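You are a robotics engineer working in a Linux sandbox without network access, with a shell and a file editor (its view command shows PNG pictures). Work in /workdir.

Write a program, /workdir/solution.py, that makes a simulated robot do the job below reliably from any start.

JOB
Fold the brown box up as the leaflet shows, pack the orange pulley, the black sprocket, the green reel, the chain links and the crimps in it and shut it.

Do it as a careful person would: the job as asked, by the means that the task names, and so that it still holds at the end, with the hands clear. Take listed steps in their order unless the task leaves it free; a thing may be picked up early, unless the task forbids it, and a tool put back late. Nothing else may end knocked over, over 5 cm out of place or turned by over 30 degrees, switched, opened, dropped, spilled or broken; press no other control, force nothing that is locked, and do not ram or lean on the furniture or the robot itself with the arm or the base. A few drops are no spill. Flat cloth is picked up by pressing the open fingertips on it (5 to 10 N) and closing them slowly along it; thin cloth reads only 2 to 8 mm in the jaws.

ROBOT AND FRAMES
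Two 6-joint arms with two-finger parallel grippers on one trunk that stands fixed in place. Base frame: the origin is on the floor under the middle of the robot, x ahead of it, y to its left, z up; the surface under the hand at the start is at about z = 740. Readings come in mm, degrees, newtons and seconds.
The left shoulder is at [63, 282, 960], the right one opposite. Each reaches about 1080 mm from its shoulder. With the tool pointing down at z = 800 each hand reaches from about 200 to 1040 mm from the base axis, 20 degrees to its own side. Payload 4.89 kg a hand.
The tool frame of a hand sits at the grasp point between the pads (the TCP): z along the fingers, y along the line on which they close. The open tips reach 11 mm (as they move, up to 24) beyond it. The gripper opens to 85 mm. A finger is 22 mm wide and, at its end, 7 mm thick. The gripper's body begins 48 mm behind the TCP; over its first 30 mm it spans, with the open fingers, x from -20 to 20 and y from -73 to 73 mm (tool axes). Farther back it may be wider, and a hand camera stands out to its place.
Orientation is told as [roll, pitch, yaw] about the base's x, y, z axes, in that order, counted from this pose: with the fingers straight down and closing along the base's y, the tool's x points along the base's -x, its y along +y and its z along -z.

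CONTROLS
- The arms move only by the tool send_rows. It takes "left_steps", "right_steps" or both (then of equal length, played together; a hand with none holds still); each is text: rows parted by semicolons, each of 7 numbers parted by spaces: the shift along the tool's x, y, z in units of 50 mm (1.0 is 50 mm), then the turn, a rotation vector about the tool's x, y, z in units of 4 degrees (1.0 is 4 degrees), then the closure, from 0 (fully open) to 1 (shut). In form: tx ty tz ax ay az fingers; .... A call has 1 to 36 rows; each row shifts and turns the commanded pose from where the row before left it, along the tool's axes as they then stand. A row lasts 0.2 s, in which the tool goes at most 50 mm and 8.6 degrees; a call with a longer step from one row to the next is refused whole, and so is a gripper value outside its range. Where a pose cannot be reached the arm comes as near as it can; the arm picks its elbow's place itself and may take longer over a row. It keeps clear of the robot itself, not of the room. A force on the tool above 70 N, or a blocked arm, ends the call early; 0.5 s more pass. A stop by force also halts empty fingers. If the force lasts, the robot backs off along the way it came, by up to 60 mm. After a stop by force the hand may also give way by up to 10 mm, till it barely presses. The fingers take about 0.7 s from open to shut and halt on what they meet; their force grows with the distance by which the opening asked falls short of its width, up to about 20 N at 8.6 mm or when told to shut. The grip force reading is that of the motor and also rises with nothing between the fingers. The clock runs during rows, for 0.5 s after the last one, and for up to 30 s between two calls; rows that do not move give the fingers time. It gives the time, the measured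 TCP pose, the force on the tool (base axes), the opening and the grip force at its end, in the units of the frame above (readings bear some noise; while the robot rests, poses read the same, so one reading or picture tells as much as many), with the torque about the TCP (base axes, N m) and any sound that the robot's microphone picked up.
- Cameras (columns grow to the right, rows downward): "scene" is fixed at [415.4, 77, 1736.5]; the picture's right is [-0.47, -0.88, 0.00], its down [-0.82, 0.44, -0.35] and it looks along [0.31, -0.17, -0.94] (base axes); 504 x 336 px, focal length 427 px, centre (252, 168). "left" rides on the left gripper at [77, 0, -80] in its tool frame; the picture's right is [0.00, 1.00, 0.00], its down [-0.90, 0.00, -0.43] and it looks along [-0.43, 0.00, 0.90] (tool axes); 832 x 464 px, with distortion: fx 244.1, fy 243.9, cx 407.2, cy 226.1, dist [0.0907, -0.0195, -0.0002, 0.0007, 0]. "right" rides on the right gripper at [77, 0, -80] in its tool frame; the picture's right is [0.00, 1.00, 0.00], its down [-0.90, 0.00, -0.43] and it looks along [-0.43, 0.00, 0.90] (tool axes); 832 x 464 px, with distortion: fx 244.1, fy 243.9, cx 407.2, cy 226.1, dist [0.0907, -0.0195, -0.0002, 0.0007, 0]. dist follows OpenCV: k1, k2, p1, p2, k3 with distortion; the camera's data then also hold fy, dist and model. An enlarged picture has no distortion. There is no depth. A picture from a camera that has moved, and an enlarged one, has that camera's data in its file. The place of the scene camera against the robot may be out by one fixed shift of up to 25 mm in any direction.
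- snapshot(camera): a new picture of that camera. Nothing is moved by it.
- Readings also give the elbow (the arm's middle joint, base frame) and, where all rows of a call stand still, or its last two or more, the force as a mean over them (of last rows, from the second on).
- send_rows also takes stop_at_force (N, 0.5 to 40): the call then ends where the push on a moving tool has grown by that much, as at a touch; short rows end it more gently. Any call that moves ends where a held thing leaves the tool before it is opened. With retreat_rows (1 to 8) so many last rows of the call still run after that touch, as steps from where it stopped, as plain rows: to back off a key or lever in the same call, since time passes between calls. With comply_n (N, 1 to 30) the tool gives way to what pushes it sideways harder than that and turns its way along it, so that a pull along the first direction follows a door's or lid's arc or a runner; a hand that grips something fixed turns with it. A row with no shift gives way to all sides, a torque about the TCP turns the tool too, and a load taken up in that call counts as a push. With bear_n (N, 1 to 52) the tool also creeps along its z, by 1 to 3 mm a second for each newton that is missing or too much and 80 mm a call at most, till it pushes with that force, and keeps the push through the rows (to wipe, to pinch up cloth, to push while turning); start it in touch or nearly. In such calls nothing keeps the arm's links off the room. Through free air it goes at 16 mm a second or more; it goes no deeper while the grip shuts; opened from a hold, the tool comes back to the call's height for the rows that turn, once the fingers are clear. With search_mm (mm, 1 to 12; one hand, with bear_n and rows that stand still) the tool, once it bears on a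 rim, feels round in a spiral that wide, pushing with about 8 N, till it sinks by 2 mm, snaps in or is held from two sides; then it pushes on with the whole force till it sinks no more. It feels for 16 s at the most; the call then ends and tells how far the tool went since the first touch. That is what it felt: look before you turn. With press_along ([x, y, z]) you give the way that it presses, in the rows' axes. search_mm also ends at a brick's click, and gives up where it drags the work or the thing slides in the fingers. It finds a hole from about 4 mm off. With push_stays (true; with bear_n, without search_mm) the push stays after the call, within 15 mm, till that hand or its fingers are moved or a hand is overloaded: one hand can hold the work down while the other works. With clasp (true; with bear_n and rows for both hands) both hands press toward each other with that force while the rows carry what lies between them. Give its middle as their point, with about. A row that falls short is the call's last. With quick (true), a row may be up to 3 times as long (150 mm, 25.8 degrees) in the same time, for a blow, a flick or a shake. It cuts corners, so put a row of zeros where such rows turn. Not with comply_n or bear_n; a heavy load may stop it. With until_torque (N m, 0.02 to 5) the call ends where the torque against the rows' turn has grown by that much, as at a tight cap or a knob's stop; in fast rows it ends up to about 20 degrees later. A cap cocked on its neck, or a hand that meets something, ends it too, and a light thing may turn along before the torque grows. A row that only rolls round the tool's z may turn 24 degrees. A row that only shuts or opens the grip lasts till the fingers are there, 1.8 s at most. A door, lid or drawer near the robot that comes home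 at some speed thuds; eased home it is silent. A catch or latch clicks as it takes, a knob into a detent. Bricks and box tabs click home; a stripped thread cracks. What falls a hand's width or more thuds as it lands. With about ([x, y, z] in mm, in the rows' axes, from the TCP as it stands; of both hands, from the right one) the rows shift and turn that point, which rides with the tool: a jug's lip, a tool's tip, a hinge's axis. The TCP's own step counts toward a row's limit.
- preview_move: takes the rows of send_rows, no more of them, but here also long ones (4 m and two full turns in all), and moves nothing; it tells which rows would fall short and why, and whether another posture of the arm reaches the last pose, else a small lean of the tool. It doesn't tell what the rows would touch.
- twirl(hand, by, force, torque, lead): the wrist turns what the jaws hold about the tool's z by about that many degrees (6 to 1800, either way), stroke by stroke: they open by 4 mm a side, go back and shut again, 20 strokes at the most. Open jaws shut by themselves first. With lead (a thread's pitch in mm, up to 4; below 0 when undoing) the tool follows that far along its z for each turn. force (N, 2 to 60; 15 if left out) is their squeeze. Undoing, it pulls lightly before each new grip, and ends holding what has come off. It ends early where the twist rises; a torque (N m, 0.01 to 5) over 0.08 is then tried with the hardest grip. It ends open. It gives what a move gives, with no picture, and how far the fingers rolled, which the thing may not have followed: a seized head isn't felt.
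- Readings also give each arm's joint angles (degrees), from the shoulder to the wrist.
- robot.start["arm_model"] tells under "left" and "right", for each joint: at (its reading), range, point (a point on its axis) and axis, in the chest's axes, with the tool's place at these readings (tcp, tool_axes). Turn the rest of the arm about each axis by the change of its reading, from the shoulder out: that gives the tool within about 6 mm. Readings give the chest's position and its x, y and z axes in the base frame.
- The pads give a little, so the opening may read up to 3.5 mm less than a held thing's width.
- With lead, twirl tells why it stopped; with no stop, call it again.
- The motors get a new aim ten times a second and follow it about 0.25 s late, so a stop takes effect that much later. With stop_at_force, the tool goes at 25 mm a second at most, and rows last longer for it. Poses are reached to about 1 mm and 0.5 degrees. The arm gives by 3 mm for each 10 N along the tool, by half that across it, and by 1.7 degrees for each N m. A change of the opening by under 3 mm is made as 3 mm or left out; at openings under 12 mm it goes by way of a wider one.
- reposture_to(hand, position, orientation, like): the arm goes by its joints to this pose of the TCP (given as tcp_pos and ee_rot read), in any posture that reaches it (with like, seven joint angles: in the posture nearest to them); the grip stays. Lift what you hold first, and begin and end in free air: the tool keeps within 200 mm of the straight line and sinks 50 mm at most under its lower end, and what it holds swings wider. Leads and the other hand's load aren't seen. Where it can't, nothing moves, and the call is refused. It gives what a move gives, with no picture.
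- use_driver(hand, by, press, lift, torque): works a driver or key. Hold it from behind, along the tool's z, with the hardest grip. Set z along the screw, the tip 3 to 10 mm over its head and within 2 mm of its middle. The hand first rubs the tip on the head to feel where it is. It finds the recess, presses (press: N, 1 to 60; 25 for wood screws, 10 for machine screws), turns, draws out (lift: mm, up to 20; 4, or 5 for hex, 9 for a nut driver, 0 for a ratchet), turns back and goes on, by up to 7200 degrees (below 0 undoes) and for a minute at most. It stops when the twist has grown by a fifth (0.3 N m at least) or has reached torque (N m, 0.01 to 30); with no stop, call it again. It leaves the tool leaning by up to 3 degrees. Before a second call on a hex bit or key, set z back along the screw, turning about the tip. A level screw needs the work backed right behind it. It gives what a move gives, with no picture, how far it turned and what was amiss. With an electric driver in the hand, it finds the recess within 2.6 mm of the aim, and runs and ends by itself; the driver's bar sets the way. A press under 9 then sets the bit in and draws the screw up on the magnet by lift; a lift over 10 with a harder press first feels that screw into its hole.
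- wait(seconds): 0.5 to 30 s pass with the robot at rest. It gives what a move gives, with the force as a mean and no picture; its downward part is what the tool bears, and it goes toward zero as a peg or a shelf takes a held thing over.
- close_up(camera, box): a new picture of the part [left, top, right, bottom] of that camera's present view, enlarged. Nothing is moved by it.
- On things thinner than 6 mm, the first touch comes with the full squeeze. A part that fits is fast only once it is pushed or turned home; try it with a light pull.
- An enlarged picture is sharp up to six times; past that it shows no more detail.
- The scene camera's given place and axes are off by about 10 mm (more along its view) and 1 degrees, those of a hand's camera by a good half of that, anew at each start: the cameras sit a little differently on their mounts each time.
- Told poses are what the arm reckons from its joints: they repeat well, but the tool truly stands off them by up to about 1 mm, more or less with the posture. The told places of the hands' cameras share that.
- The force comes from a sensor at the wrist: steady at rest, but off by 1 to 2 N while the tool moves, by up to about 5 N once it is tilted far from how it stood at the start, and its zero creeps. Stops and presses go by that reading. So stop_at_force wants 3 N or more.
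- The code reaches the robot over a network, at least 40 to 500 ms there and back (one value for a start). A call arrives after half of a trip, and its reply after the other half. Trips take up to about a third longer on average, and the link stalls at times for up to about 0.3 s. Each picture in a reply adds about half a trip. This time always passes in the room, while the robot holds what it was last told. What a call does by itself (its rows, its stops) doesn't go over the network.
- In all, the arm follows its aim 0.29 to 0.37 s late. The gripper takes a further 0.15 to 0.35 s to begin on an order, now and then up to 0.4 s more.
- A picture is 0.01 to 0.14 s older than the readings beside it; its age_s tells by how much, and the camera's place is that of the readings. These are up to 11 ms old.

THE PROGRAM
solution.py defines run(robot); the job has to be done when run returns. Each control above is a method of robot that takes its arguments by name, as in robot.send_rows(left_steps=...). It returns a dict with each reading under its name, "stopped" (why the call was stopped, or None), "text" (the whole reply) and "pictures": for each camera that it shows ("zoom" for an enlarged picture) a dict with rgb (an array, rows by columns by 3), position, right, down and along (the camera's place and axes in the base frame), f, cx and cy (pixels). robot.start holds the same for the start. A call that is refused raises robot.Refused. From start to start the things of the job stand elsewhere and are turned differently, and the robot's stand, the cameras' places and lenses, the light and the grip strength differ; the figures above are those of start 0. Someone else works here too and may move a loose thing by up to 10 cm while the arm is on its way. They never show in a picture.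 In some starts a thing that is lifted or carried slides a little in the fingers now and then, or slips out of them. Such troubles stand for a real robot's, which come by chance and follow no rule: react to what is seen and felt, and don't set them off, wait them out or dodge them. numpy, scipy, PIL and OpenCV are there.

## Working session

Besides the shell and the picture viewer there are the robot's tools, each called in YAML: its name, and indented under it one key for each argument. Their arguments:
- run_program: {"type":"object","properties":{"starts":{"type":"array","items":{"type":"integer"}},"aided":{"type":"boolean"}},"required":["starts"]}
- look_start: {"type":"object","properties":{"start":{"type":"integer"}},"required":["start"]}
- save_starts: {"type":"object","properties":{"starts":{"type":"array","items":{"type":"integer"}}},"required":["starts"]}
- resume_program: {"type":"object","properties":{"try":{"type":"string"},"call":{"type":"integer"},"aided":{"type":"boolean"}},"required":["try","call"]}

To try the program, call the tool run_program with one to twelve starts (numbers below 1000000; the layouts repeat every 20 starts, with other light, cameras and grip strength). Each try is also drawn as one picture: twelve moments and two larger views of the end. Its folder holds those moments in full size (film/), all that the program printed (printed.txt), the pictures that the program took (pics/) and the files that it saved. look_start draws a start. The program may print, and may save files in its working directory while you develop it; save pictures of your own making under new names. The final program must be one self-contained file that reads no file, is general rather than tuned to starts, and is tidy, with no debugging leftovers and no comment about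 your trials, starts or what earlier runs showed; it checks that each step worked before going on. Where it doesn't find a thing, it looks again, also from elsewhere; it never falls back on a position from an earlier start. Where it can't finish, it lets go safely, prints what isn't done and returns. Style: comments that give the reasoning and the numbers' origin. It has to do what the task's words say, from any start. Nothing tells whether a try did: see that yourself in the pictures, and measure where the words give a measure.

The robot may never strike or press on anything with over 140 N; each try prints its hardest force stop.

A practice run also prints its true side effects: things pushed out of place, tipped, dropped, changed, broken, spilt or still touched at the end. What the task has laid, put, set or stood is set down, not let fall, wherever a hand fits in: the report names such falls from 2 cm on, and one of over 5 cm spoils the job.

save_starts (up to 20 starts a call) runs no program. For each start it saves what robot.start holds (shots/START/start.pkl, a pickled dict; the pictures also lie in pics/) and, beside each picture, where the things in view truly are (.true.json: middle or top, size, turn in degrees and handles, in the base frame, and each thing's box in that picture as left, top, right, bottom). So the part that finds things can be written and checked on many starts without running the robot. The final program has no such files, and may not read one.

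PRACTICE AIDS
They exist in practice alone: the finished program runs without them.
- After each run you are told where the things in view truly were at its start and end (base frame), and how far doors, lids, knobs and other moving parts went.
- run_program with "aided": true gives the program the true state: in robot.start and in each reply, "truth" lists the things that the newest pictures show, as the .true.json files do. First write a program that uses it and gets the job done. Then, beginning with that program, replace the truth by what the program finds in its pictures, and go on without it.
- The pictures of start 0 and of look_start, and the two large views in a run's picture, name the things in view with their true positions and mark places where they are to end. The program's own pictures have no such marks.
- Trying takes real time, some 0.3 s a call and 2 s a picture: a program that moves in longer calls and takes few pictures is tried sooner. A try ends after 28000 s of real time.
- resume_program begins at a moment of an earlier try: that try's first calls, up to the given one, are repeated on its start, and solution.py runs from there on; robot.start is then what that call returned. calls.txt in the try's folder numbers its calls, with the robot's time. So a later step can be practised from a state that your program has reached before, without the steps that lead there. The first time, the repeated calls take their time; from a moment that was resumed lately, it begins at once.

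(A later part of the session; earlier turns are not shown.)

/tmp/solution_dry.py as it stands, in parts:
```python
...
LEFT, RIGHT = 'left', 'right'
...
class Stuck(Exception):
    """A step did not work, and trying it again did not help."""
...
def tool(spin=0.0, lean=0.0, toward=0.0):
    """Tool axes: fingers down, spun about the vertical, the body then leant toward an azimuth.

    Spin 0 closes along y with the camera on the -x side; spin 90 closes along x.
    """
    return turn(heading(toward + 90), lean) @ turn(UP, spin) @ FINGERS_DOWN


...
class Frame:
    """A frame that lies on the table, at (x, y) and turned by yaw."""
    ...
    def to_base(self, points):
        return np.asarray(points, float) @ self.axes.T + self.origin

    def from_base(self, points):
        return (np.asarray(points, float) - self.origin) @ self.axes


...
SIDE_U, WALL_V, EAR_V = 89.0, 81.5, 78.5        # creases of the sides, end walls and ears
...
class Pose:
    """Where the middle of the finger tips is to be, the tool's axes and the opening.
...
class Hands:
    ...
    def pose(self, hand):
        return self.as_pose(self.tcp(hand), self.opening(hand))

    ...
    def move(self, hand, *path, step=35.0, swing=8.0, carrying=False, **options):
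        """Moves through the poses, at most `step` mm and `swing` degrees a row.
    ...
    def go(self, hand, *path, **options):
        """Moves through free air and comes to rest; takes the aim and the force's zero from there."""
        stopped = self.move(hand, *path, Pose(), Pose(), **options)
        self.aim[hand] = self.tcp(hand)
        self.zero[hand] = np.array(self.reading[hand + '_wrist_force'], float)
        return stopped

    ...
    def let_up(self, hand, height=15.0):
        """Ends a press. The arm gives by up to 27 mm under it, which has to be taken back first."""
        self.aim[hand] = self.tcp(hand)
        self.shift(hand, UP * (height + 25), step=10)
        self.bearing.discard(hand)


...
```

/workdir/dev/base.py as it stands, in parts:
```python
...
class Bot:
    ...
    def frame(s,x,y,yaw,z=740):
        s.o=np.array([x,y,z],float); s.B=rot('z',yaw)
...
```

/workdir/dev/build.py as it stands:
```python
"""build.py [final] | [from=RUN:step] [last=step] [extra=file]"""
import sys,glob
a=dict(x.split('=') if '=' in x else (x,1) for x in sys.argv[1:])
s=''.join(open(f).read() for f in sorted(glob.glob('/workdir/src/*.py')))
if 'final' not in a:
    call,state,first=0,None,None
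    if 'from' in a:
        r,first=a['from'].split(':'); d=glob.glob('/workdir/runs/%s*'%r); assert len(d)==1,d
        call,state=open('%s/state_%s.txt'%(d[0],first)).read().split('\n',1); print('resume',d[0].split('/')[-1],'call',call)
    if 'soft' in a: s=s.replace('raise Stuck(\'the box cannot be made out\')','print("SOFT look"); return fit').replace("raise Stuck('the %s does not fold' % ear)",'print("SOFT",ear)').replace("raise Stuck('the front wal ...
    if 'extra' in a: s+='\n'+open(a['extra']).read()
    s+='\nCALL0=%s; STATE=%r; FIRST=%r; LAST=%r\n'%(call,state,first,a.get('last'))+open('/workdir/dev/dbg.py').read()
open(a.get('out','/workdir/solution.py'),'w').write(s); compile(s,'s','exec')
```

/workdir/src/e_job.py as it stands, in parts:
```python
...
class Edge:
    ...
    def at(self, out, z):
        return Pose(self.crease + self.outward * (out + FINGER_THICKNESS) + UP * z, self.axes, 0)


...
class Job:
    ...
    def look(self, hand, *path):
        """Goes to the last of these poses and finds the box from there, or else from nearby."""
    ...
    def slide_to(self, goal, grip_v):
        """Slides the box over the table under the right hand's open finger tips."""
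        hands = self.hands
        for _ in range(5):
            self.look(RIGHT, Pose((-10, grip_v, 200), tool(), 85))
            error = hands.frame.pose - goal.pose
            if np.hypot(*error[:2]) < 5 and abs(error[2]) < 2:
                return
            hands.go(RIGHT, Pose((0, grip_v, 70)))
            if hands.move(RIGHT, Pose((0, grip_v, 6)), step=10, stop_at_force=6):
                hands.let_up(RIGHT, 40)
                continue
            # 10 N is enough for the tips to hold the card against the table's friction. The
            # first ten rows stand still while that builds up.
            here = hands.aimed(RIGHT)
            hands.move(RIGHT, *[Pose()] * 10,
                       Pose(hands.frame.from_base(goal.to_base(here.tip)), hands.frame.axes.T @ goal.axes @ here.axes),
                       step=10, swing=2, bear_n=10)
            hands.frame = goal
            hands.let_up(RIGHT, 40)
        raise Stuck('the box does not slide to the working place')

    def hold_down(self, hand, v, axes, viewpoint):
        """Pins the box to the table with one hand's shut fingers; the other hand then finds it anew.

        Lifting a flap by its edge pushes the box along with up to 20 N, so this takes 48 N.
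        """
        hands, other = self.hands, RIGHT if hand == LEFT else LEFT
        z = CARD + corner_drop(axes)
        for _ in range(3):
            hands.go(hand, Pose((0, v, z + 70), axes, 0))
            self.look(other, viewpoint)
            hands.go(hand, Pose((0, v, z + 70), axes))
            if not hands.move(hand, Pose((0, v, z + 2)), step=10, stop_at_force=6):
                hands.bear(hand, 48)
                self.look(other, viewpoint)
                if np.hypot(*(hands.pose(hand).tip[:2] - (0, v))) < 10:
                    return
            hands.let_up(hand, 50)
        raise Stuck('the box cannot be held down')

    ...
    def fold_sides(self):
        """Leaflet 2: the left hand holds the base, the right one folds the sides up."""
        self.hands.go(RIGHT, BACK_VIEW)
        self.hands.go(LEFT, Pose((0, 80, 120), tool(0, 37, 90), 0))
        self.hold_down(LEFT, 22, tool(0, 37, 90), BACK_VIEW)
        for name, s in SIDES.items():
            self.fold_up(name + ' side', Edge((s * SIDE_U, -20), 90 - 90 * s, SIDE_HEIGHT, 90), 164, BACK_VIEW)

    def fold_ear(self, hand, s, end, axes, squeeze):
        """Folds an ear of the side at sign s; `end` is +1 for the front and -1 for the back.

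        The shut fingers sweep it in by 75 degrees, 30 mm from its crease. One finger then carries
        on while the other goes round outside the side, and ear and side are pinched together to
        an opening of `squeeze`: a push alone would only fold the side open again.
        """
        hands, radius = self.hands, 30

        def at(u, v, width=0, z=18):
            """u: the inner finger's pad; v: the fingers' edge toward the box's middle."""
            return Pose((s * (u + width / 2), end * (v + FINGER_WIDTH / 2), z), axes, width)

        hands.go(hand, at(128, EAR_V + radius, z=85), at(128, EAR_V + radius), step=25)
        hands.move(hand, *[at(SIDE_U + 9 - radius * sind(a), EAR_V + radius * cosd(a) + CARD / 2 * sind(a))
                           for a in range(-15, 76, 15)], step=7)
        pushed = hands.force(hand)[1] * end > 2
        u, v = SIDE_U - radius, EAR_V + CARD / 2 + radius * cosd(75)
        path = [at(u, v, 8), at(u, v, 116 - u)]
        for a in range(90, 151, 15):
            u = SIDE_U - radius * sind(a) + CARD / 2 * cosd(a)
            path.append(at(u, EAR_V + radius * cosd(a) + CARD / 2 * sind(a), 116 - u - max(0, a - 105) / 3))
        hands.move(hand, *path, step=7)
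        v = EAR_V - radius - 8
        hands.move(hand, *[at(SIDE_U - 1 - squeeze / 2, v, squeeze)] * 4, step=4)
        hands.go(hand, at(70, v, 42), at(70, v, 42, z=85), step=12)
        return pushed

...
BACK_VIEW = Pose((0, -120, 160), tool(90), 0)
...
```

run_program:
  starts: [2,7,14]
  aided: true

```text
start 2: the program ran to its end; ended at 260 s after 104 calls; force stops 1, the hardest at 70 N; side effects: spares box is still touched; spares box right front ear is still touched; picture: runs/039_start2/film.png
truly, at the start (base frame, mm): brown box middle [828.0, -193.0, 741.0], turned -176.0 degrees; orange pulley middle [765.0, 170.0, 758.0], turned -90.0 degrees; brown box inside top [828.0, -194.0, 743.0], turned -176.0 degrees; black sprocket middle [805.0, 90.0, 758.0], turned -90.0 degrees; green reel middle [850.0, 170.0, 759.0], turned -90.0 degrees; chain links middle [895.0, 90.0, 759.0], turned -90.0 degrees; crimps middle [940.0, 170.0, 759.0], turned -90.0 degrees; brown box right back ear middle [723.0, -306.0, 741.0], turned to 0.0 degrees (shut 90.0, open 0.0); brown box right side middle [715.0, -201.0, 741.0], turned to 0.0 degrees (shut 90.0, open 0.0); brown box right lid wing middle [742.0, -409.0, 741.0], turned to 0.0 degrees (shut 90.0, open 0.0); brown box right front ear middle [707.0, -94.0, 741.0], turned to -0.0 degrees (shut 90.0, open 0.0); brown box back wall middle [836.0, -298.0, 741.0], turned to -0.0 degrees (shut 90.0, open 0.0); brown box lid middle [844.0, -398.0, 741.0], turned to 0.0 degrees (shut 90.0, open 0.0); brown box front wall middle [820.0, -87.0, 741.0], turned to -0.0 degrees (shut 90.0, open 0.0); brown box wall top middle [817.0, -60.0, 741.0], turned to -0.0 degrees (shut 90.0,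 open 0.0); brown box inner wall middle [815.0, -33.0, 741.0], turned to 0.0 degrees (shut 90.0, open 0.0)
truly, at the end (base frame, mm): brown box middle [732.0, -172.0, 741.0], turned -178.0 degrees; orange pulley middle [765.0, 170.0, 758.0], turned -90.0 degrees; brown box inside top [732.0, -174.0, 743.0], turned -178.0 degrees; black sprocket middle [805.0, 90.0, 758.0], turned -90.0 degrees; green reel middle [850.0, 170.0, 759.0], turned -90.0 degrees; chain links middle [895.0, 90.0, 759.0], turned -90.0 degrees; crimps middle [940.0, 170.0, 759.0], turned -90.0 degrees; brown box right front ear middle [624.0, -70.0, 762.0], turned to -19.2 degrees (shut 90.0, open 0.0); brown box back wall middle [736.0, -278.0, 741.0], turned to 0.0 degrees (shut 90.0, open 0.0); brown box left back ear middle [802.0, -246.0, 770.0], turned to 93.7 degrees (shut 90.0, open 0.0); brown box right back ear middle [665.0, -251.0, 772.0], turned to 93.8 degrees (shut 90.0, open 0.0); brown box left side middle [826.0, -169.0, 765.0], turned to 78.3 degrees (shut 90.0, open 0.0); brown box right side middle [637.0, -175.0, 765.0], turned to 73.8 degrees (shut 90.0, open 0.0); brown box wall top middle [727.0, -39.0, 742.0], turned to -0.0 degrees (shut 90.0, open 0.0); brown box left front ear middle [795.0, -91.0, 771.0], turned to 88.3 degrees (shut 90.0, open 0.0); brown box front wall middle [728.0, -66.0, 742.0], turned to 0.0 degrees (shut 90.0, open 0.0)
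truly, parts that move: brown box right back ear turns from 90 (shut) to 0 (open) degrees: 0 at the start, -50.9 to 172 on the way, 93.8 at the end; brown box right side turns from 90 (shut) to 0 (open) degrees: 0 at the start, -0.1 to 152.4 on the way, 73.8 at the end; brown box right lid wing turns from 90 (shut) to 0 (open) degrees: 0 at the start, 0 to 0 on the way, 0 at the end; brown box right front ear turns from 90 (shut) to 0 (open) degrees: -0 at the start, -51 to 0.1 on the way, -19.2 at the end; brown box back wall turns from 90 (shut) to 0 (open) degrees: -0 at the start, -0 to -0 on the way, 0 at the end; brown box lid turns from 90 (shut) to 0 (open) degrees: 0 at the start, 0 to 0 on the way, -0 at the end; brown box front wall turns from 90 (shut) to 0 (open) degrees: -0 at the start, -0 to -0 on the way, 0 at the end; brown box wall top turns from 90 (shut) to 0 (open) degrees: -0 at the start, -0 to -0 on the way, -0 at the end
[ 731.3 -171.4    1.8] err [ 0.1 -0.   0.1] fs 81/80 nfe 0/-26 ffe 0/-17 fbe 92/94
SOFT near back ear
  84 r (129, 0) [ 731.3 -171.6    1.8] err [ 0.3 -0.2  0.2] ns 82/81 ffe 0/-17 nfe 0/-26 nbe 92/94
== fold_front_ears call 84 t 208
  90 l (138, 4) [ 729.1 -171.2    1.7] err [-0.1 -0.2 -0.2] ffe 0/-17
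  95 l (134, 4) [ 729.5 -171.1    1.8] err [-0.4 -0.1 -0.1] 
SOFT far front ear
  102 l (160, 1) [ 730.4 -171.3    2. ] err [-0.6 -0.2 -0. ] fs 79/78 ffe 92/88
   > 103 ['fold_ears:837', 'fold_ear:819'] stopped in row 11 (left hand): the force on the tool passed its limit at 70 N (the reading
Stopped: the left hand was stopped (stopped in row 11 (left hand): the force on the tool passed its limit at 70 N (the readings are from after the stop); the commanded pose is now the measured one). Not done: fold front ears, raise front wall, roll front wall, fold lid flaps, raise back wall, shut lid.
  104 end [ 730.4 -171.3    2. ] err [-1.6  0.7  0. ] nfe 0/-19 ns 82/74
calls 104 t 259.5 cpu 4

start 7: the program ran to its end; ended at 123 s after 53 calls; force stops 0; side effects: none; picture: runs/039_start7/film.png
truly, at the start (base frame, mm): brown box middle [642.0, -109.0, 741.0], turned -178.0 degrees; orange pulley middle [565.0, 220.0, 758.0], turned -90.0 degrees; brown box inside top [642.0, -111.0, 743.0], turned -178.0 degrees; black sprocket middle [605.0, 140.0, 758.0], turned -90.0 degrees; green reel middle [650.0, 220.0, 759.0], turned -90.0 degrees; chain links middle [695.0, 140.0, 759.0], turned -90.0 degrees; crimps middle [740.0, 220.0, 759.0], turned -90.0 degrees; brown box back wall middle [646.0, -215.0, 741.0], turned to -0.0 degrees (shut 90.0, open 0.0); brown box right back ear middle [533.0, -219.0, 741.0], turned to 0.0 degrees (shut 90.0, open 0.0); brown box lid middle [650.0, -315.0, 741.0], turned to 0.0 degrees (shut 90.0, open 0.0); brown box right lid wing middle [547.0, -322.0, 741.0], turned to 0.0 degrees (shut 90.0, open 0.0); brown box right side middle [529.0, -114.0, 741.0], turned to 0.0 degrees (shut 90.0, open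 0.0); duster middle [724.0, 479.0, 760.0], its own corners [[654.0, 393.0, 741.0], [752.0, 436.0, 741.0], [819.0, 598.0, 758.0], [701.0, 412.0, 798.0]], 27% lying open; goods board middle [650.0, 180.0, 745.0], turned -90.0 degrees; brown box left back ear middle [759.0, -210.0, 741.0], turned to 0.0 degrees (shut 90.0, open 0.0); brown box left lid wing middle [753.0, -314.0, 741.0], turned to 0.0 degrees (shut 90.0, open 0.0)
truly, at the end (base frame, mm): brown box middle [528.0, -116.0, 742.0], turned -178.0 degrees; orange pulley middle [565.0, 220.0, 758.0], turned -90.0 degrees; brown box inside top [528.0, -118.0, 743.0], turned -178.0 degrees; black sprocket middle [605.0, 140.0, 758.0], turned -90.0 degrees; green reel middle [650.0, 220.0, 759.0], turned -90.0 degrees; chain links middle [695.0, 140.0, 759.0], turned -90.0 degrees; crimps middle [740.0, 220.0, 759.0], turned -90.0 degrees; brown box back wall middle [532.0, -222.0, 742.0], turned to 0.0 degrees (shut 90.0, open 0.0); brown box right side middle [415.0, -120.0, 742.0], turned to 0.0 degrees (shut 90.0, open 0.0); brown box left side middle [641.0, -112.0, 742.0], turned to 0.0 degrees (shut 90.0, open 0.0); brown box right back ear middle [419.0, -225.0, 742.0], turned to 0.0 degrees (shut 90.0, open 0.0); brown box left back ear middle [645.0, -217.0, 742.0], turned to 0.0 degrees (shut 90.0, open 0.0); brown box front wall middle [524.0, -10.0, 742.0], turned to 0.0 degrees (shut 90.0, open 0.0); brown box wall top middle [523.0, 17.0, 742.0], turned to -0.0 degrees (shut 90.0, open 0.0); brown box lid middle [536.0, -322.0, 742.0], turned to -0.0 degrees (shut 90.0, open 0.0); brown box right front ear middle [411.0, -13.0, 742.0], turned to 0.0 degrees (shut 90.0, open 0.0)
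truly, parts that move: brown box back wall turns from 90 (shut) to 0 (open) degrees: -0 at the start, -0 to -0 on the way, 0 at the end; brown box right back ear turns from 90 (shut) to 0 (open) degrees: 0 at the start, 0 to 0 on the way, 0 at the end; brown box lid turns from 90 (shut) to 0 (open) degrees: 0 at the start, 0 to 0 on the way, -0 at the end; brown box right lid wing turns from 90 (shut) to 0 (open) degrees: 0 at the start, 0 to 0 on the way, 0 at the end; brown box right side turns from 90 (shut) to 0 (open) degrees: 0 at the start, 0 to 0 on the way, 0 at the end; brown box left back ear turns from 90 (shut) to 0 (open) degrees: 0 at the start, 0 to 0 on the way, 0 at the end; brown box left lid wing turns from 90 (shut) to 0 (open) degrees: 0 at the start, 0 to 0 on the way, 0 at the end; brown box lid flap turns from 90 (shut) to 0 (open) degrees: 0 at the start, 0 to 0 on the way, 0 at the end
== survey call 0 t 0
== place_blank call 21 t 43
  23 r (256, 0) [ 642.2 -108.8    2.1] err [ 0.4  0.6 -0.2] 
   > 27 ['slide_to:707', 'let_up:569'] stopped in row 3 (right hand): the held thing left the tool; the commanded pose is now the
  30 r (246, 0) [ 540.6 -114.4    3.1] err [ 0.6  0.4 -0.2] 
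  36 r (249, 0) [ 531.  -115.     2.2] err [1.  0.6 0. ] 
  42 r (244, 0) [ 529.6 -115.2    2. ] err [ 0.6  0.4 -0.1] 
  48 r (250, 0) [ 529.2 -115.4    2. ] err [0.4 0.4 0. ] 
Stopped: the box does not slide to the working place. Not done: place blank, fold sides, fold back ears, fold front ears, raise front wall, roll front wall, fold lid flaps, raise back wall, shut lid.
  53 end [ 528. -116.    0.] err [-0.  -0.4 -2.1] 
calls 53 t 122.7 cpu 3

start 14: the program ran to its end; ended at 115 s after 52 calls; force stops 0; side effects: none; picture: runs/039_start14/film.png
truly, at the start (base frame, mm): brown box middle [738.0, -91.0, 741.0], turned 159.0 degrees; orange pulley middle [665.0, 270.0, 758.0], turned -90.0 degrees; brown box inside top [738.0, -92.0, 743.0], turned 159.0 degrees; black sprocket middle [705.0, 190.0, 758.0], turned -90.0 degrees; green reel middle [750.0, 270.0, 759.0], turned -90.0 degrees; chain links middle [795.0, 190.0, 759.0], turned -90.0 degrees; crimps middle [840.0, 270.0, 759.0], turned -90.0 degrees; brown box right back ear middle [595.0, -148.0, 741.0], turned to 0.0 degrees (shut 90.0, open 0.0); brown box back wall middle [700.0, -189.0, 741.0], turned to -0.0 degrees (shut 90.0, open 0.0); brown box right lid wing middle [567.0, -249.0, 741.0], turned to 0.0 degrees (shut 90.0, open 0.0); brown box lid middle [664.0, -283.0, 741.0], turned to 0.0 degrees (shut 90.0, open 0.0); brown box right side middle [633.0, -50.0, 741.0], turned to 0.0 degrees (shut 90.0, open 0.0); brown box left back ear middle [806.0, -230.0, 741.0], turned to 0.0 degrees (shut 90.0, open 0.0); brown box lid flap middle [630.0, -373.0, 741.0], turned to 0.0 degrees (shut 90.0, open 0.0); brown box left lid wing middle [759.0, -323.0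, 741.0], turned to 0.0 degrees (shut 90.0, open 0.0); brown box right front ear middle [672.0, 50.0, 741.0], turned to -0.0 degrees (shut 90.0, open 0.0)
truly, at the end (base frame, mm): brown box middle [639.0, -69.0, 742.0], turned 172.0 degrees; orange pulley middle [665.0, 270.0, 758.0], turned -90.0 degrees; brown box inside top [638.0, -71.0, 743.0], turned 172.0 degrees; black sprocket middle [705.0, 190.0, 758.0], turned -90.0 degrees; green reel middle [750.0, 270.0, 759.0], turned -90.0 degrees; chain links middle [795.0, 190.0, 759.0], turned -90.0 degrees; crimps middle [840.0, 270.0, 759.0], turned -90.0 degrees; brown box back wall middle [625.0, -174.0, 741.0], turned to -0.0 degrees (shut 90.0, open 0.0); brown box right side middle [527.0, -54.0, 742.0], turned to 0.0 degrees (shut 90.0, open 0.0); brown box left side middle [751.0, -84.0, 742.0], turned to 0.0 degrees (shut 90.0, open 0.0); brown box right back ear middle [513.0, -159.0, 742.0], turned to 0.0 degrees (shut 90.0, open 0.0); brown box left back ear middle [737.0, -188.0, 742.0], turned to 0.0 degrees (shut 90.0, open 0.0); brown box front wall middle [653.0, 36.0, 742.0], turned to 0.0 degrees (shut 90.0, open 0.0); brown box wall top middle [656.0, 63.0, 742.0], turned to 0.0 degrees (shut 90.0, open 0.0); brown box lid middle [612.0, -274.0, 741.0], turned to 0.0 degrees (shut 90.0, open 0.0); brown box right front ear middle [541.0, 52.0, 742.0], turned to 0.0 degrees (shut 90.0, open 0.0)
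truly, parts that move: brown box right back ear turns from 90 (shut) to 0 (open) degrees: 0 at the start, 0 to 0 on the way, 0 at the end; brown box back wall turns from 90 (shut) to 0 (open) degrees: -0 at the start, -0 to -0 on the way, -0 at the end; brown box right lid wing turns from 90 (shut) to 0 (open) degrees: 0 at the start, 0 to 0 on the way, 0 at the end; brown box lid turns from 90 (shut) to 0 (open) degrees: 0 at the start, 0 to 0 on the way, 0 at the end; brown box right side turns from 90 (shut) to 0 (open) degrees: 0 at the start, 0 to 0 on the way, 0 at the end; brown box left back ear turns from 90 (shut) to 0 (open) degrees: 0 at the start, 0 to 0 on the way, 0 at the end; brown box lid flap turns from 90 (shut) to 0 (open) degrees: 0 at the start, 0 to 0 on the way, 0 at the end; brown box left lid wing turns from 90 (shut) to 0 (open) degrees: 0 at the start, 0 to 0 on the way, 0 at the end
== survey call 0 t 0
== place_blank call 21 t 40
  23 r (266, 0) [739.2 -90.8 -20.9] err [0.8 0.2 0.1] 
  29 r (237, 0) [651.4 -69.8  -9.1] err [ 0.8 -0.2  0.3] 
  35 r (240, 0) [643.8 -69.   -8.1] err [ 0.8 -0.   0.3] 
  41 r (237, 0) [639.8 -69.2  -7.5] err [0.8 0.2 0.1] 
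  47 r (252, 0) [640.  -69.4  -7.4] err [ 1.  -0.2  0.1] 
Stopped: the box does not slide to the working place. Not done: place blank, fold sides, fold back ears, fold front ears, raise front wall, roll front wall, fold lid flaps, raise back wall, shut lid.
  52 end [628. -68.   0.] err [-10.6   1.1   7.4] 
calls 52 t 114.8 cpu 3
```

```bash
cd /workdir; for d in $(ls -d runs/* | tail -3); do echo $d; grep -v '^ *$' $d/printed.txt | cut -c1-170; done
```

```text
runs/039_start14
== survey call 0 t 0
== place_blank call 21 t 40
  23 r (266, 0) [739.2 -90.8 -20.9] err [0.8 0.2 0.1] 
  29 r (237, 0) [651.4 -69.8  -9.1] err [ 0.8 -0.2  0.3] 
  35 r (240, 0) [643.8 -69.   -8.1] err [ 0.8 -0.   0.3] 
  41 r (237, 0) [639.8 -69.2  -7.5] err [0.8 0.2 0.1] 
  47 r (252, 0) [640.  -69.4  -7.4] err [ 1.  -0.2  0.1] 
Stopped: the box does not slide to the working place. Not done: place blank, fold sides, fold back ears, fold front ears, raise front wall, roll front wall, fold lid flap
  52 end [628. -68.   0.] err [-10.6   1.1   7.4] 
calls 52 t 114.8 cpu 3
runs/039_start2
== survey call 0 t 0
== place_blank call 21 t 42
  23 r (262, 0) [ 827.6 -192.2    4.6] err [-0.2  0.5  0. ] 
   > 27 ['slide_to:707', 'let_up:569'] stopped in row 3 (right hand): the held thing left the tool; the commanded pose is now the
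  30 r (252, 0) [ 736.8 -174.9    2.6] err [0.2 0.3 0. ] 
  36 r (249, 0) [ 728.7 -171.2    1.6] err [ 0.3 -0.   0.1] 
== fold_sides call 36 t 77
  41 r (126, 0) [ 728.5 -170.8    1.4] err [ 0.1  0.3 -0.1] 
  46 r (115, 0) [ 728.6 -171.2    1.3] err [-0.4  0.2 -0.2] 
  56 r (91, 7) [ 731.2 -171.4    1.9] err [-0.   0.2  0.3] ns 91/90 nfe 0/-26 nbe 0/-26
  66 r (66, 10) UNSOUND [2.1 1.1 0.5] [ 731.2 -171.4    1.9] err [0.2 0.2 0.4] fs 92/88 ffe 0/-17 nfe 0/-26 fbe 0/-17
  68 r (117, 14) UNSOUND [1.2 0.5 0.3] [ 731.2 -171.4    1.9] err [0.2 0.2 0.4] ffe 0/-17 nfe 0/-26 fbe 0/-17
  70 r (122, 3) [ 731.  -171.1    1.6] err [-0.   0.5  0.1] ffe 0/-17 nfe 0/-26 fbe 0/-17
== fold_back_ears call 70 t 170
SOFT far back ear
  77 r (95, 8) [ 731.3 -171.4    1.8] err [ 0.1 -0.   0.1] fs 81/80 nfe 0/-26 ffe 0/-17 fbe 92/94
SOFT near back ear
  84 r (129, 0) [ 731.3 -171.6    1.8] err [ 0.3 -0.2  0.2] ns 82/81 ffe 0/-17 nfe 0/-26 nbe 92/94
== fold_front_ears call 84 t 208
  90 l (138, 4) [ 729.1 -171.2    1.7] err [-0.1 -0.2 -0.2] ffe 0/-17
  95 l (134, 4) [ 729.5 -171.1    1.8] err [-0.4 -0.1 -0.1] 
SOFT far front ear
  102 l (160, 1) [ 730.4 -171.3    2. ] err [-0.6 -0.2 -0. ] fs 79/78 ffe 92/88
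   > 103 ['fold_ears:837', 'fold_ear:819'] stopped in row 11 (left hand): the force on the tool passed its limit at 70 N (the reading
Stopped: the left hand was stopped (stopped in row 11 (left hand): the force on the tool passed its limit at 70 N (the readings are from after the stop); the commanded po
  104 end [ 730.4 -171.3    2. ] err [-1.6  0.7  0. ] nfe 0/-19 ns 82/74
calls 104 t 259.5 cpu 4
runs/039_start7
== survey call 0 t 0
== place_blank call 21 t 43
  23 r (256, 0) [ 642.2 -108.8    2.1] err [ 0.4  0.6 -0.2] 
   > 27 ['slide_to:707', 'let_up:569'] stopped in row 3 (right hand): the held thing left the tool; the commanded pose is now the
  30 r (246, 0) [ 540.6 -114.4    3.1] err [ 0.6  0.4 -0.2] 
  36 r (249, 0) [ 531.  -115.     2.2] err [1.  0.6 0. ] 
  42 r (244, 0) [ 529.6 -115.2    2. ] err [ 0.6  0.4 -0.1] 
  48 r (250, 0) [ 529.2 -115.4    2. ] err [0.4 0.4 0. ] 
Stopped: the box does not slide to the working place. Not done: place blank, fold sides, fold back ears, fold front ears, raise front wall, roll front wall, fold lid flap
  53 end [ 528. -116.    0.] err [-0.  -0.4 -2.1] 
calls 53 t 122.7 cpu 3
```

```bash
cd /workdir; grep -E "slide_to:70[0-9] \||slide_to:69[0-9] \|" runs/039_start14/trace.txt | cut -c1-170; grep -E "slide_to:70[0-9] \|" runs/039_start7/trace.txt | cut -c1-170; grep -n "bear_n\|slide\|drag" runs/018_start2/solution.py | tail; sed -n '/^def run/,$p' runs/018_start2/solution.py | cut -c1-220 | head -30; sed -n 28,60p runs/039_start2/trace.txt | cut -c1-220
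```

```text
24 t46 place_blank:796 slide_to:696 | r tip [ -0.1 -35.6  69.8] aim [  0. -35.  70.] F [-0.3  0.7  1.9] w 85.3 g 0  
25 t49 place_blank:796 slide_to:697 | r tip [ -0.2 -35.3   6.3] aim [  0. -35.   6.] F [ 0.2  0.1 -1.2] w 85.3 g 0  
26 t54 place_blank:796 slide_to:703 | r tip [-97.8 -50.5   1.8] aim [-99.5 -51.1   6. ] F [3.2 0.4 5.9] w 87.2 g 1  
30 t62 place_blank:796 slide_to:696 | r tip [ -0.4 -34.8  69.3] aim [ -0. -35.  70.] F [ 0.7 -0.2  0.3] w 85.3 g 0  
31 t65 place_blank:796 slide_to:697 | r tip [ -0.  -35.4   6.7] aim [ -0. -35.   6.] F [-0.2  0.3 -0.7] w 85.3 g 0  
32 t69 place_blank:796 slide_to:703 | r tip [-14.8 -36.4   2.6] aim [-17.9 -36.5   6. ] F [3.9 0.5 9.1] w 85.6 g 0  
36 t76 place_blank:796 slide_to:696 | r tip [  0.3 -34.9  69.4] aim [  0. -35.  70.] F [-1.  -0.   0.1] w 85.3 g 0  
37 t80 place_blank:796 slide_to:697 | r tip [ -0.4 -35.5   7. ] aim [  0. -35.   6.] F [ 0.2 -0.6  0.2] w 85.3 g 0  
38 t84 place_blank:796 slide_to:703 | r tip [ -9.4 -36.    2.3] aim [-10.8 -35.9   6. ] F [3.4 1.6 9.8] w 86.1 g 0  
42 t91 place_blank:796 slide_to:696 | r tip [ -0.3 -35.7  70.2] aim [ -0. -35.  70.] F [ 0.5 -0.3  0.6] w 85.3 g 0  
43 t94 place_blank:796 slide_to:697 | r tip [  0.2 -34.8   5.9] aim [ -0. -35.   6.] F [-0.1 -0.  -1. ] w 85.3 g 0  
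44 t98 place_blank:796 slide_to:703 | r tip [ -4.7 -34.5   2.4] aim [ -7.2 -35.1   6. ] F [ 3.4 -0.1  8. ] w 85.6 g 0  
48 t105 place_blank:796 slide_to:696 | r tip [ -0.3 -35.   69.3] aim [ -0. -35.  70.] F [-0.4  0.   0.2] w 85.3 g 0  
49 t108 place_blank:796 slide_to:697 | r tip [  0.  -34.7   6.4] aim [ -0. -35.   6.] F [0.7 0.1 0.4] w 85.3 g 0  
50 t112 place_blank:796 slide_to:703 | r tip [ -4.9 -34.5   2.4] aim [ -7.5 -34.9   6. ] F [ 3.8 -1.8  8.6] w 85.6 g 0  
26 t58 place_blank:796 slide_to:703 | r tip [-112.   -37.1    1.7] aim [-115.7  -37.9    6. ] F [3.9 0.3 7.4] w 87.0 g 4  
33 t75 place_blank:796 slide_to:703 | r tip [-11.6 -35.6   2.3] aim [-14.5 -35.9   6. ] F [4.8 0.  7.8] w 85.7 g 1  
39 t90 place_blank:796 slide_to:703 | r tip [ -1.7 -35.9   2.5] aim [ -4.4 -35.9   6. ] F [ 3.5 -0.   8.3] w 85.7 g 1  
45 t105 place_blank:796 slide_to:703 | r tip [ -0.7 -35.8   2.3] aim [ -2.9 -35.7   6. ] F [ 3.3 -0.   9.5] w 85.7 g 1  
51 t120 place_blank:796 slide_to:703 | r tip [ -0.  -35.3   2.8] aim [ -2.5 -35.5   6. ] F [2.3 0.2 6.8] w 85.7 g 0  
82:        s.last=s.r.send_rows(**{h+'_steps':';'.join(['0 0 0 0 0 0 %.4f'%g]*rows)},bear_n=n,push_stays=True,press_along=[float(v) for v in R.T@[0,0,-1]]); s.note()
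140:def drag(b,h,x,y,yaw,at=(0,-35),spin=0,n=10):
144:    b.move(**{h:[(p+[0,0,-0.001*i],) for i in range(10)]+[([*at,p[2]],tool(0,0,spin))]},step=10,turn=2,bear_n=n)
211:        drag(b,'right',625+dx,-165+dy,0); locate(b,('scene','right')); print(b.o)
def run(robot):
    b=Bot(robot); dx,dy=origin(robot); locate(b,('scene','right'))
    RL=tool(90,37,0); RR=tool(270,37,0)
    b.move(right=([0,-35,60],tool(0,0,0),85),left=([-120,260,220],tool(90,15,0),0))
    for k in range(3):
        drag(b,'right',625+dx,-165+dy,0); locate(b,('scene','right')); print(b.o)
        if np.hypot(b.o[0]-625-dx,b.o[1]+165-dy)<5: break
    b.move(right=([-150,-60,100],tool(0,0,90),0))
    b.move(left=([0,80,100],RL,0))
    press(b,'left',(0,22),RL,48); locate(b,('scene','right'))
    for su in (-1,1):
        f=Flap((89*su,-20),90-90*su,48,90)
        lift(b,'right',f,free=su<0,pre=10 if su>0 else 7)
        over(b,'right',f,150); b.wait(8); b.angles(('right',)); away(b,'right',f); locate(b,('scene','right'))
        if su<0: b.move(right=[([-90,-100,90],),([140,-100,90],)])
    ear(b,'right',1,-1,90); locate(b,('scene','right'))
    b.move(right=[([90,-110,90],),([-100,-110,90],None,0)])
    ear(b,'right',-1,-1,90); locate(b,('scene','right'))
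    unpress(b,'left',12); locate(b,('scene','right'))
    b.move(left=[([0,90,90],),([0,170,120],tool(90,20,0)),([60,150,110],tool(90,20,-90))],right=[([-90,-80,110],None,0),([-40,-120,120],tool(0,0,0)),([0,-100,110],RR)])
    locate(b,('scene','left'))
    press(b,'right',(0,-30),RR,48); locate(b,('scene','left'))
    ear(b,'left',1,1,-90,close=16,lean=20); locate(b,('scene','left'))
    b.move(left=[([90,110,95],),([-100,110,95],None,0)])
    ear(b,'left',-1,1,-90,close=16,lean=20); locate(b,('scene','left'))
    h='left'
    b.move(left=[([-60,140,100],None,0),([0,200,60],tool(0,0,0))])
    f=Flap((0,81.5),90,101,0); L=101
    z0=engage(b,h,f,7)
    b.move(**{h:f.pose(L-5,z0)},step=3); print(f.corner(b,h),b.F(h))
40 t87 hold_down:719 look:631 | r tip [  -0.4 -119.9  160.6] aim [   0. -120.  160.] F [-0.2  1.  -0.9] w 0.0 g 28  
42 t89 fold_sides:802 hold_down:720 | l tip [-0.  21.9 77.5] aim [-0.  22.  77.5] F [0.3 1.  0.4] w 0.0 g 31  
43 t93 fold_sides:802 hold_down:721 | l tip [ 0.1 21.9  9.6] aim [-0.  22.   9.5] F [ 0.2 -0.4 -0.3] w 0.0 g 30  
44 t97 hold_down:722 bear:560 | l tip [ 0.2 21.9  3.9] aim [-0.  22.   9.5] F [-12.1   3.2  46.5] w 0.0 g 30  
45 t99 hold_down:723 look:631 | r tip [  -0.2 -119.5  159.9] aim [  -0. -120.  160.] F [ 0.1 -0.2  0. ] w 0.0 g 28  
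47 t102 fold_sides:804 fold_up:779 | r tip [-153.4  -20.6   89.7] aim [-153.5  -20.    90. ] F [ 1.2 -0.9  1.1] w 0.0 g 28  
48 t104 lift_edge:748 feel_table:737 | r tip [-153.4  -19.9    5.7] aim [-153.5  -20.     6. ] F [-1.   0.4 -0.2] w 0.0 g 28  
49 t106 lift_edge:748 feel_table:738 | r tip [-153.9  -19.8   -2.3] aim [-153.5  -20.    -3. ] F [-0.  -0.2  0.4] w 0.0 g 28  
50 t109 crease:766 lift_edge:750 | r tip [-140.4  -20.2   -2.6] aim [-135.5  -20.    -2.3] F [-15.2  -1.8   2. ] w 0.0 g 29  
51 t114 crease:766 lift_edge:752 | r tip [-126.7  -20.5   29.5] aim [-122.3  -20.    28. ] F [-13.4  -2.6   6.4] w 0.0 g 28 ns=44 
52 t118 fold_up:780 crease:771 | r tip [-60.3 -19.3  21.8] aim [-60.4 -20.   13.4] F [-7.1 -0.4 17.8] w 0.0 g 28 ns=146 nbe=-23 nfe=-23 
53 t126 fold_up:780 crease:772 | l tip [ 2.7 22.   4.1] aim [ 0.  22.3  3.9] F [-3.3  0.1 44.3] w 0.0 g 31 r tip [-58.3 -19.5  18.4] aim [-60.4 -20.   13.4] F [ 0.4 -0.1 10.5] w 0.0 g 28 ns=152 nbe=-51 nfe=-51 
54 t130 fold_up:780 crease:774 | r tip [-95.5 -20.2  88.1] aim [-96.5 -20.   88. ] F [-0.3 -0.3 -1.2] w 0.0 g 28 ns=90 nbe=-26 nfe=-26 
55 t132 fold_up:783 look:631 | r tip [  -0.  -119.7  159.8] aim [  -0. -120.  160.] F [-0.2  0.5  0.2] w 0.0 g 28  
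57 t135 fold_sides:804 fold_up:779 | r tip [153.7 -19.9  90.4] aim [153.5 -20.   90. ] F [ 0.7 -1.3  0.6] w 0.0 g 28  
58 t137 lift_edge:748 feel_table:737 | r tip [153.8 -19.4   6.4] aim [153.5 -20.    6. ] F [-0.5  1.   0.5] w 0.0 g 28  
59 t139 lift_edge:748 feel_table:738 | r tip [153.  -20.6  -0.4] aim [153.5 -20.   -3. ] F [0.2 1.3 0.9] w 0.0 g 28  ['stopped in row 5 (right hand): the force on the tool changed']
60 t142 crease:766 lift_edge:750 | r tip [140.8 -19.9   1.3] aim [134.5 -20.   -0.4] F [18.   0.9 -0.2] w 0.0 g 28 fs=2 
61 t147 crease:766 lift_edge:752 | r tip [126.  -20.2  34. ] aim [121.6 -20.   29.9] F [12.  -0.7  4.6] w 0.0 g 28 fs=46 
62 t151 fold_up:780 crease:771 | r tip [ 63.  -19.4  23.1] aim [ 60.4 -20.   13.4] F [ 2.8 -0.5 16.7] w 0.0 g 28 fs=144 fbe=-19 ffe=-19 
63 t160 fold_up:780 crease:772 | l tip [ 0.3 22.3  4.1] aim [-2.3 22.6  3.9] F [-3.4 -1.  44.2] w 0.0 g 30 r tip [ 62.  -19.1  20.2] aim [ 60.4 -20.   13.4] F [ 1.  -0.4 13.1] w 0.0 g 28 fs=149 fbe=-36 ffe=-36 
64 t163 fold_up:780 crease:774 | r tip [ 96.3 -19.6  86.9] aim [ 96.5 -20.   88. ] F [ 0.4 -0.  -0.7] w 0.0 g 28 fs=88 ffe=-17 fbe=-17 
65 t165 fold_up:783 look:631 | r tip [  -0.4 -119.7  160.5] aim [  -0. -120.  160.] F [0.6 0.4 0.4] w 0.0 g 28  
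67 t168 fold_up:783 look:635 | r tip [  -0.2 -120.1  220.7] aim [  -0.4 -119.7  220.5] F [-1.   0.3 -0.8] w 0.0 g 28  
69 t170 fold_up:783 look:635 | r tip [ -49.7 -159.8  220.8] aim [ -50.2 -160.1  220.7] F [ 0.4 -0.5  0.9] w 0.0 g 28  
71 t175 fold_ears:837 fold_ear:819 | r tip [ 127.6 -119.    17.2] aim [ 128.  -119.5   18. ] F [ 0.3 -0.   0.2] w 0.0 g 28  
72 t179 fold_ears:837 fold_ear:820 | r tip [ 68.8 -99.4  18. ] aim [ 69.  -98.7  18. ] F [ 0.8 -1.4  0. ] w 0.0 g 28 fbe=72 fs=92 
73 t183 fold_ears:837 fold_ear:828 | r tip [ 86.2 -65.3  18.6] aim [ 86.9 -64.3  18. ] F [-0.8 -1.5 -0.5] w 28.8 g 0 fbe=143 fs=81 
74 t185 fold_ears:837 fold_ear:830 | r tip [ 86.6 -52.4  18.4] aim [ 88.  -51.5  18. ] F [-1.9 -3.   0.3] w 8.0 g 20 fbe=172 fs=90 
75 t188 fold_ears:837 fold_ear:831 | r tip [ 90.9 -51.9  86.2] aim [ 91.  -51.5  85. ] F [ 0.1 -0.8 -0.9] w 42.0 g 0 fbe=94 fs=80 
76 t190 fold_ears:840 look:631 | r tip [  -0.7 -119.8  160.4] aim [   0. -120.  160.] F [ 0.2  0.6 -0.1] w 0.0 g 30  
78 t194 fold_ears:837 fold_ear:819 | r tip [-127.9 -119.6   17.6] aim [-128.  -119.5   18. ] F [-0.7 -0.2  0.9] w 0.0 g 30  
79 t198 fold_ears:837 fold_ear:820 | r tip [-68.9 -98.7  18. ] aim [-69.  -98.7  18. ] F [-0.5 -1.2  0. ] w 0.0 g 30 nbe=73 
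```

```bash
cd /workdir; python3 - <<'E'
s=open('src/e_job.py').read()
old=s[s.index("        for _ in range(5):\n            self.look(RIGHT, Pose((-10, grip_v"):s.index("    def hold_down")]
new='''        for _ in range(6):
            self.look(RIGHT, Pose((-10, grip_v, 200), tool(), 85))
            error = goal.pose - hands.frame.pose
            distance, twist = np.hypot(*error[:2]), abs(error[2])
            if distance < 7 and twist < 3:
                return
            hands.go(RIGHT, Pose((0, grip_v, 70)))
            if hands.move(RIGHT, Pose((0, grip_v, 6)), step=10, stop_at_force=6):
                hands.let_up(RIGHT, 40)
                continue
            # The card turns with the tips only as it slides, by a degree in 12 mm: where the way is
            # too short for that, it goes by a detour. The tips trail their aim by 3 mm.
            detour = min(50, max(0, 12 * twist - distance) / 2)
            frames = [Frame(*goal.pose - error / 2 + (detour, 0, 0)), goal]
            tips = [hands.frame.from_base(frame.to_base((0, grip_v, 6))) for frame in frames]
            tips[1] += 3 * (tips[1] - tips[0]) / np.linalg.norm(tips[1] - tips[0])
            # 10 N is enough for the tips to hold the card; it builds up in ten rows that stand still.
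            hands.move(RIGHT, *[Pose()] * 10,
                       *[Pose(tip, tool(frame.pose[2] - hands.frame.pose[2])) for tip, frame in zip(tips, frames)],
                       step=10, swing=2, bear_n=10)
            hands.frame = goal
            hands.let_up(RIGHT, 40)
        raise Stuck('the box does not slide to the working place')

'''
s=s.replace(old,new)
s=s.replace("SIDE_HEIGHT, 90), 164, BACK_VIEW)","SIDE_HEIGHT, 90), 150, BACK_VIEW)")
s=s.replace("hands.go(hand, at(128, EAR_V + radius, z=85), at(128, EAR_V + radius), step=25)","hands.go(hand, at(132, EAR_V + radius, z=85), at(132, EAR_V + radius), step=25)")
open('src/e_job.py','w').write(s)
E
python3 dev/build.py soft
```

```text
(no output)
```

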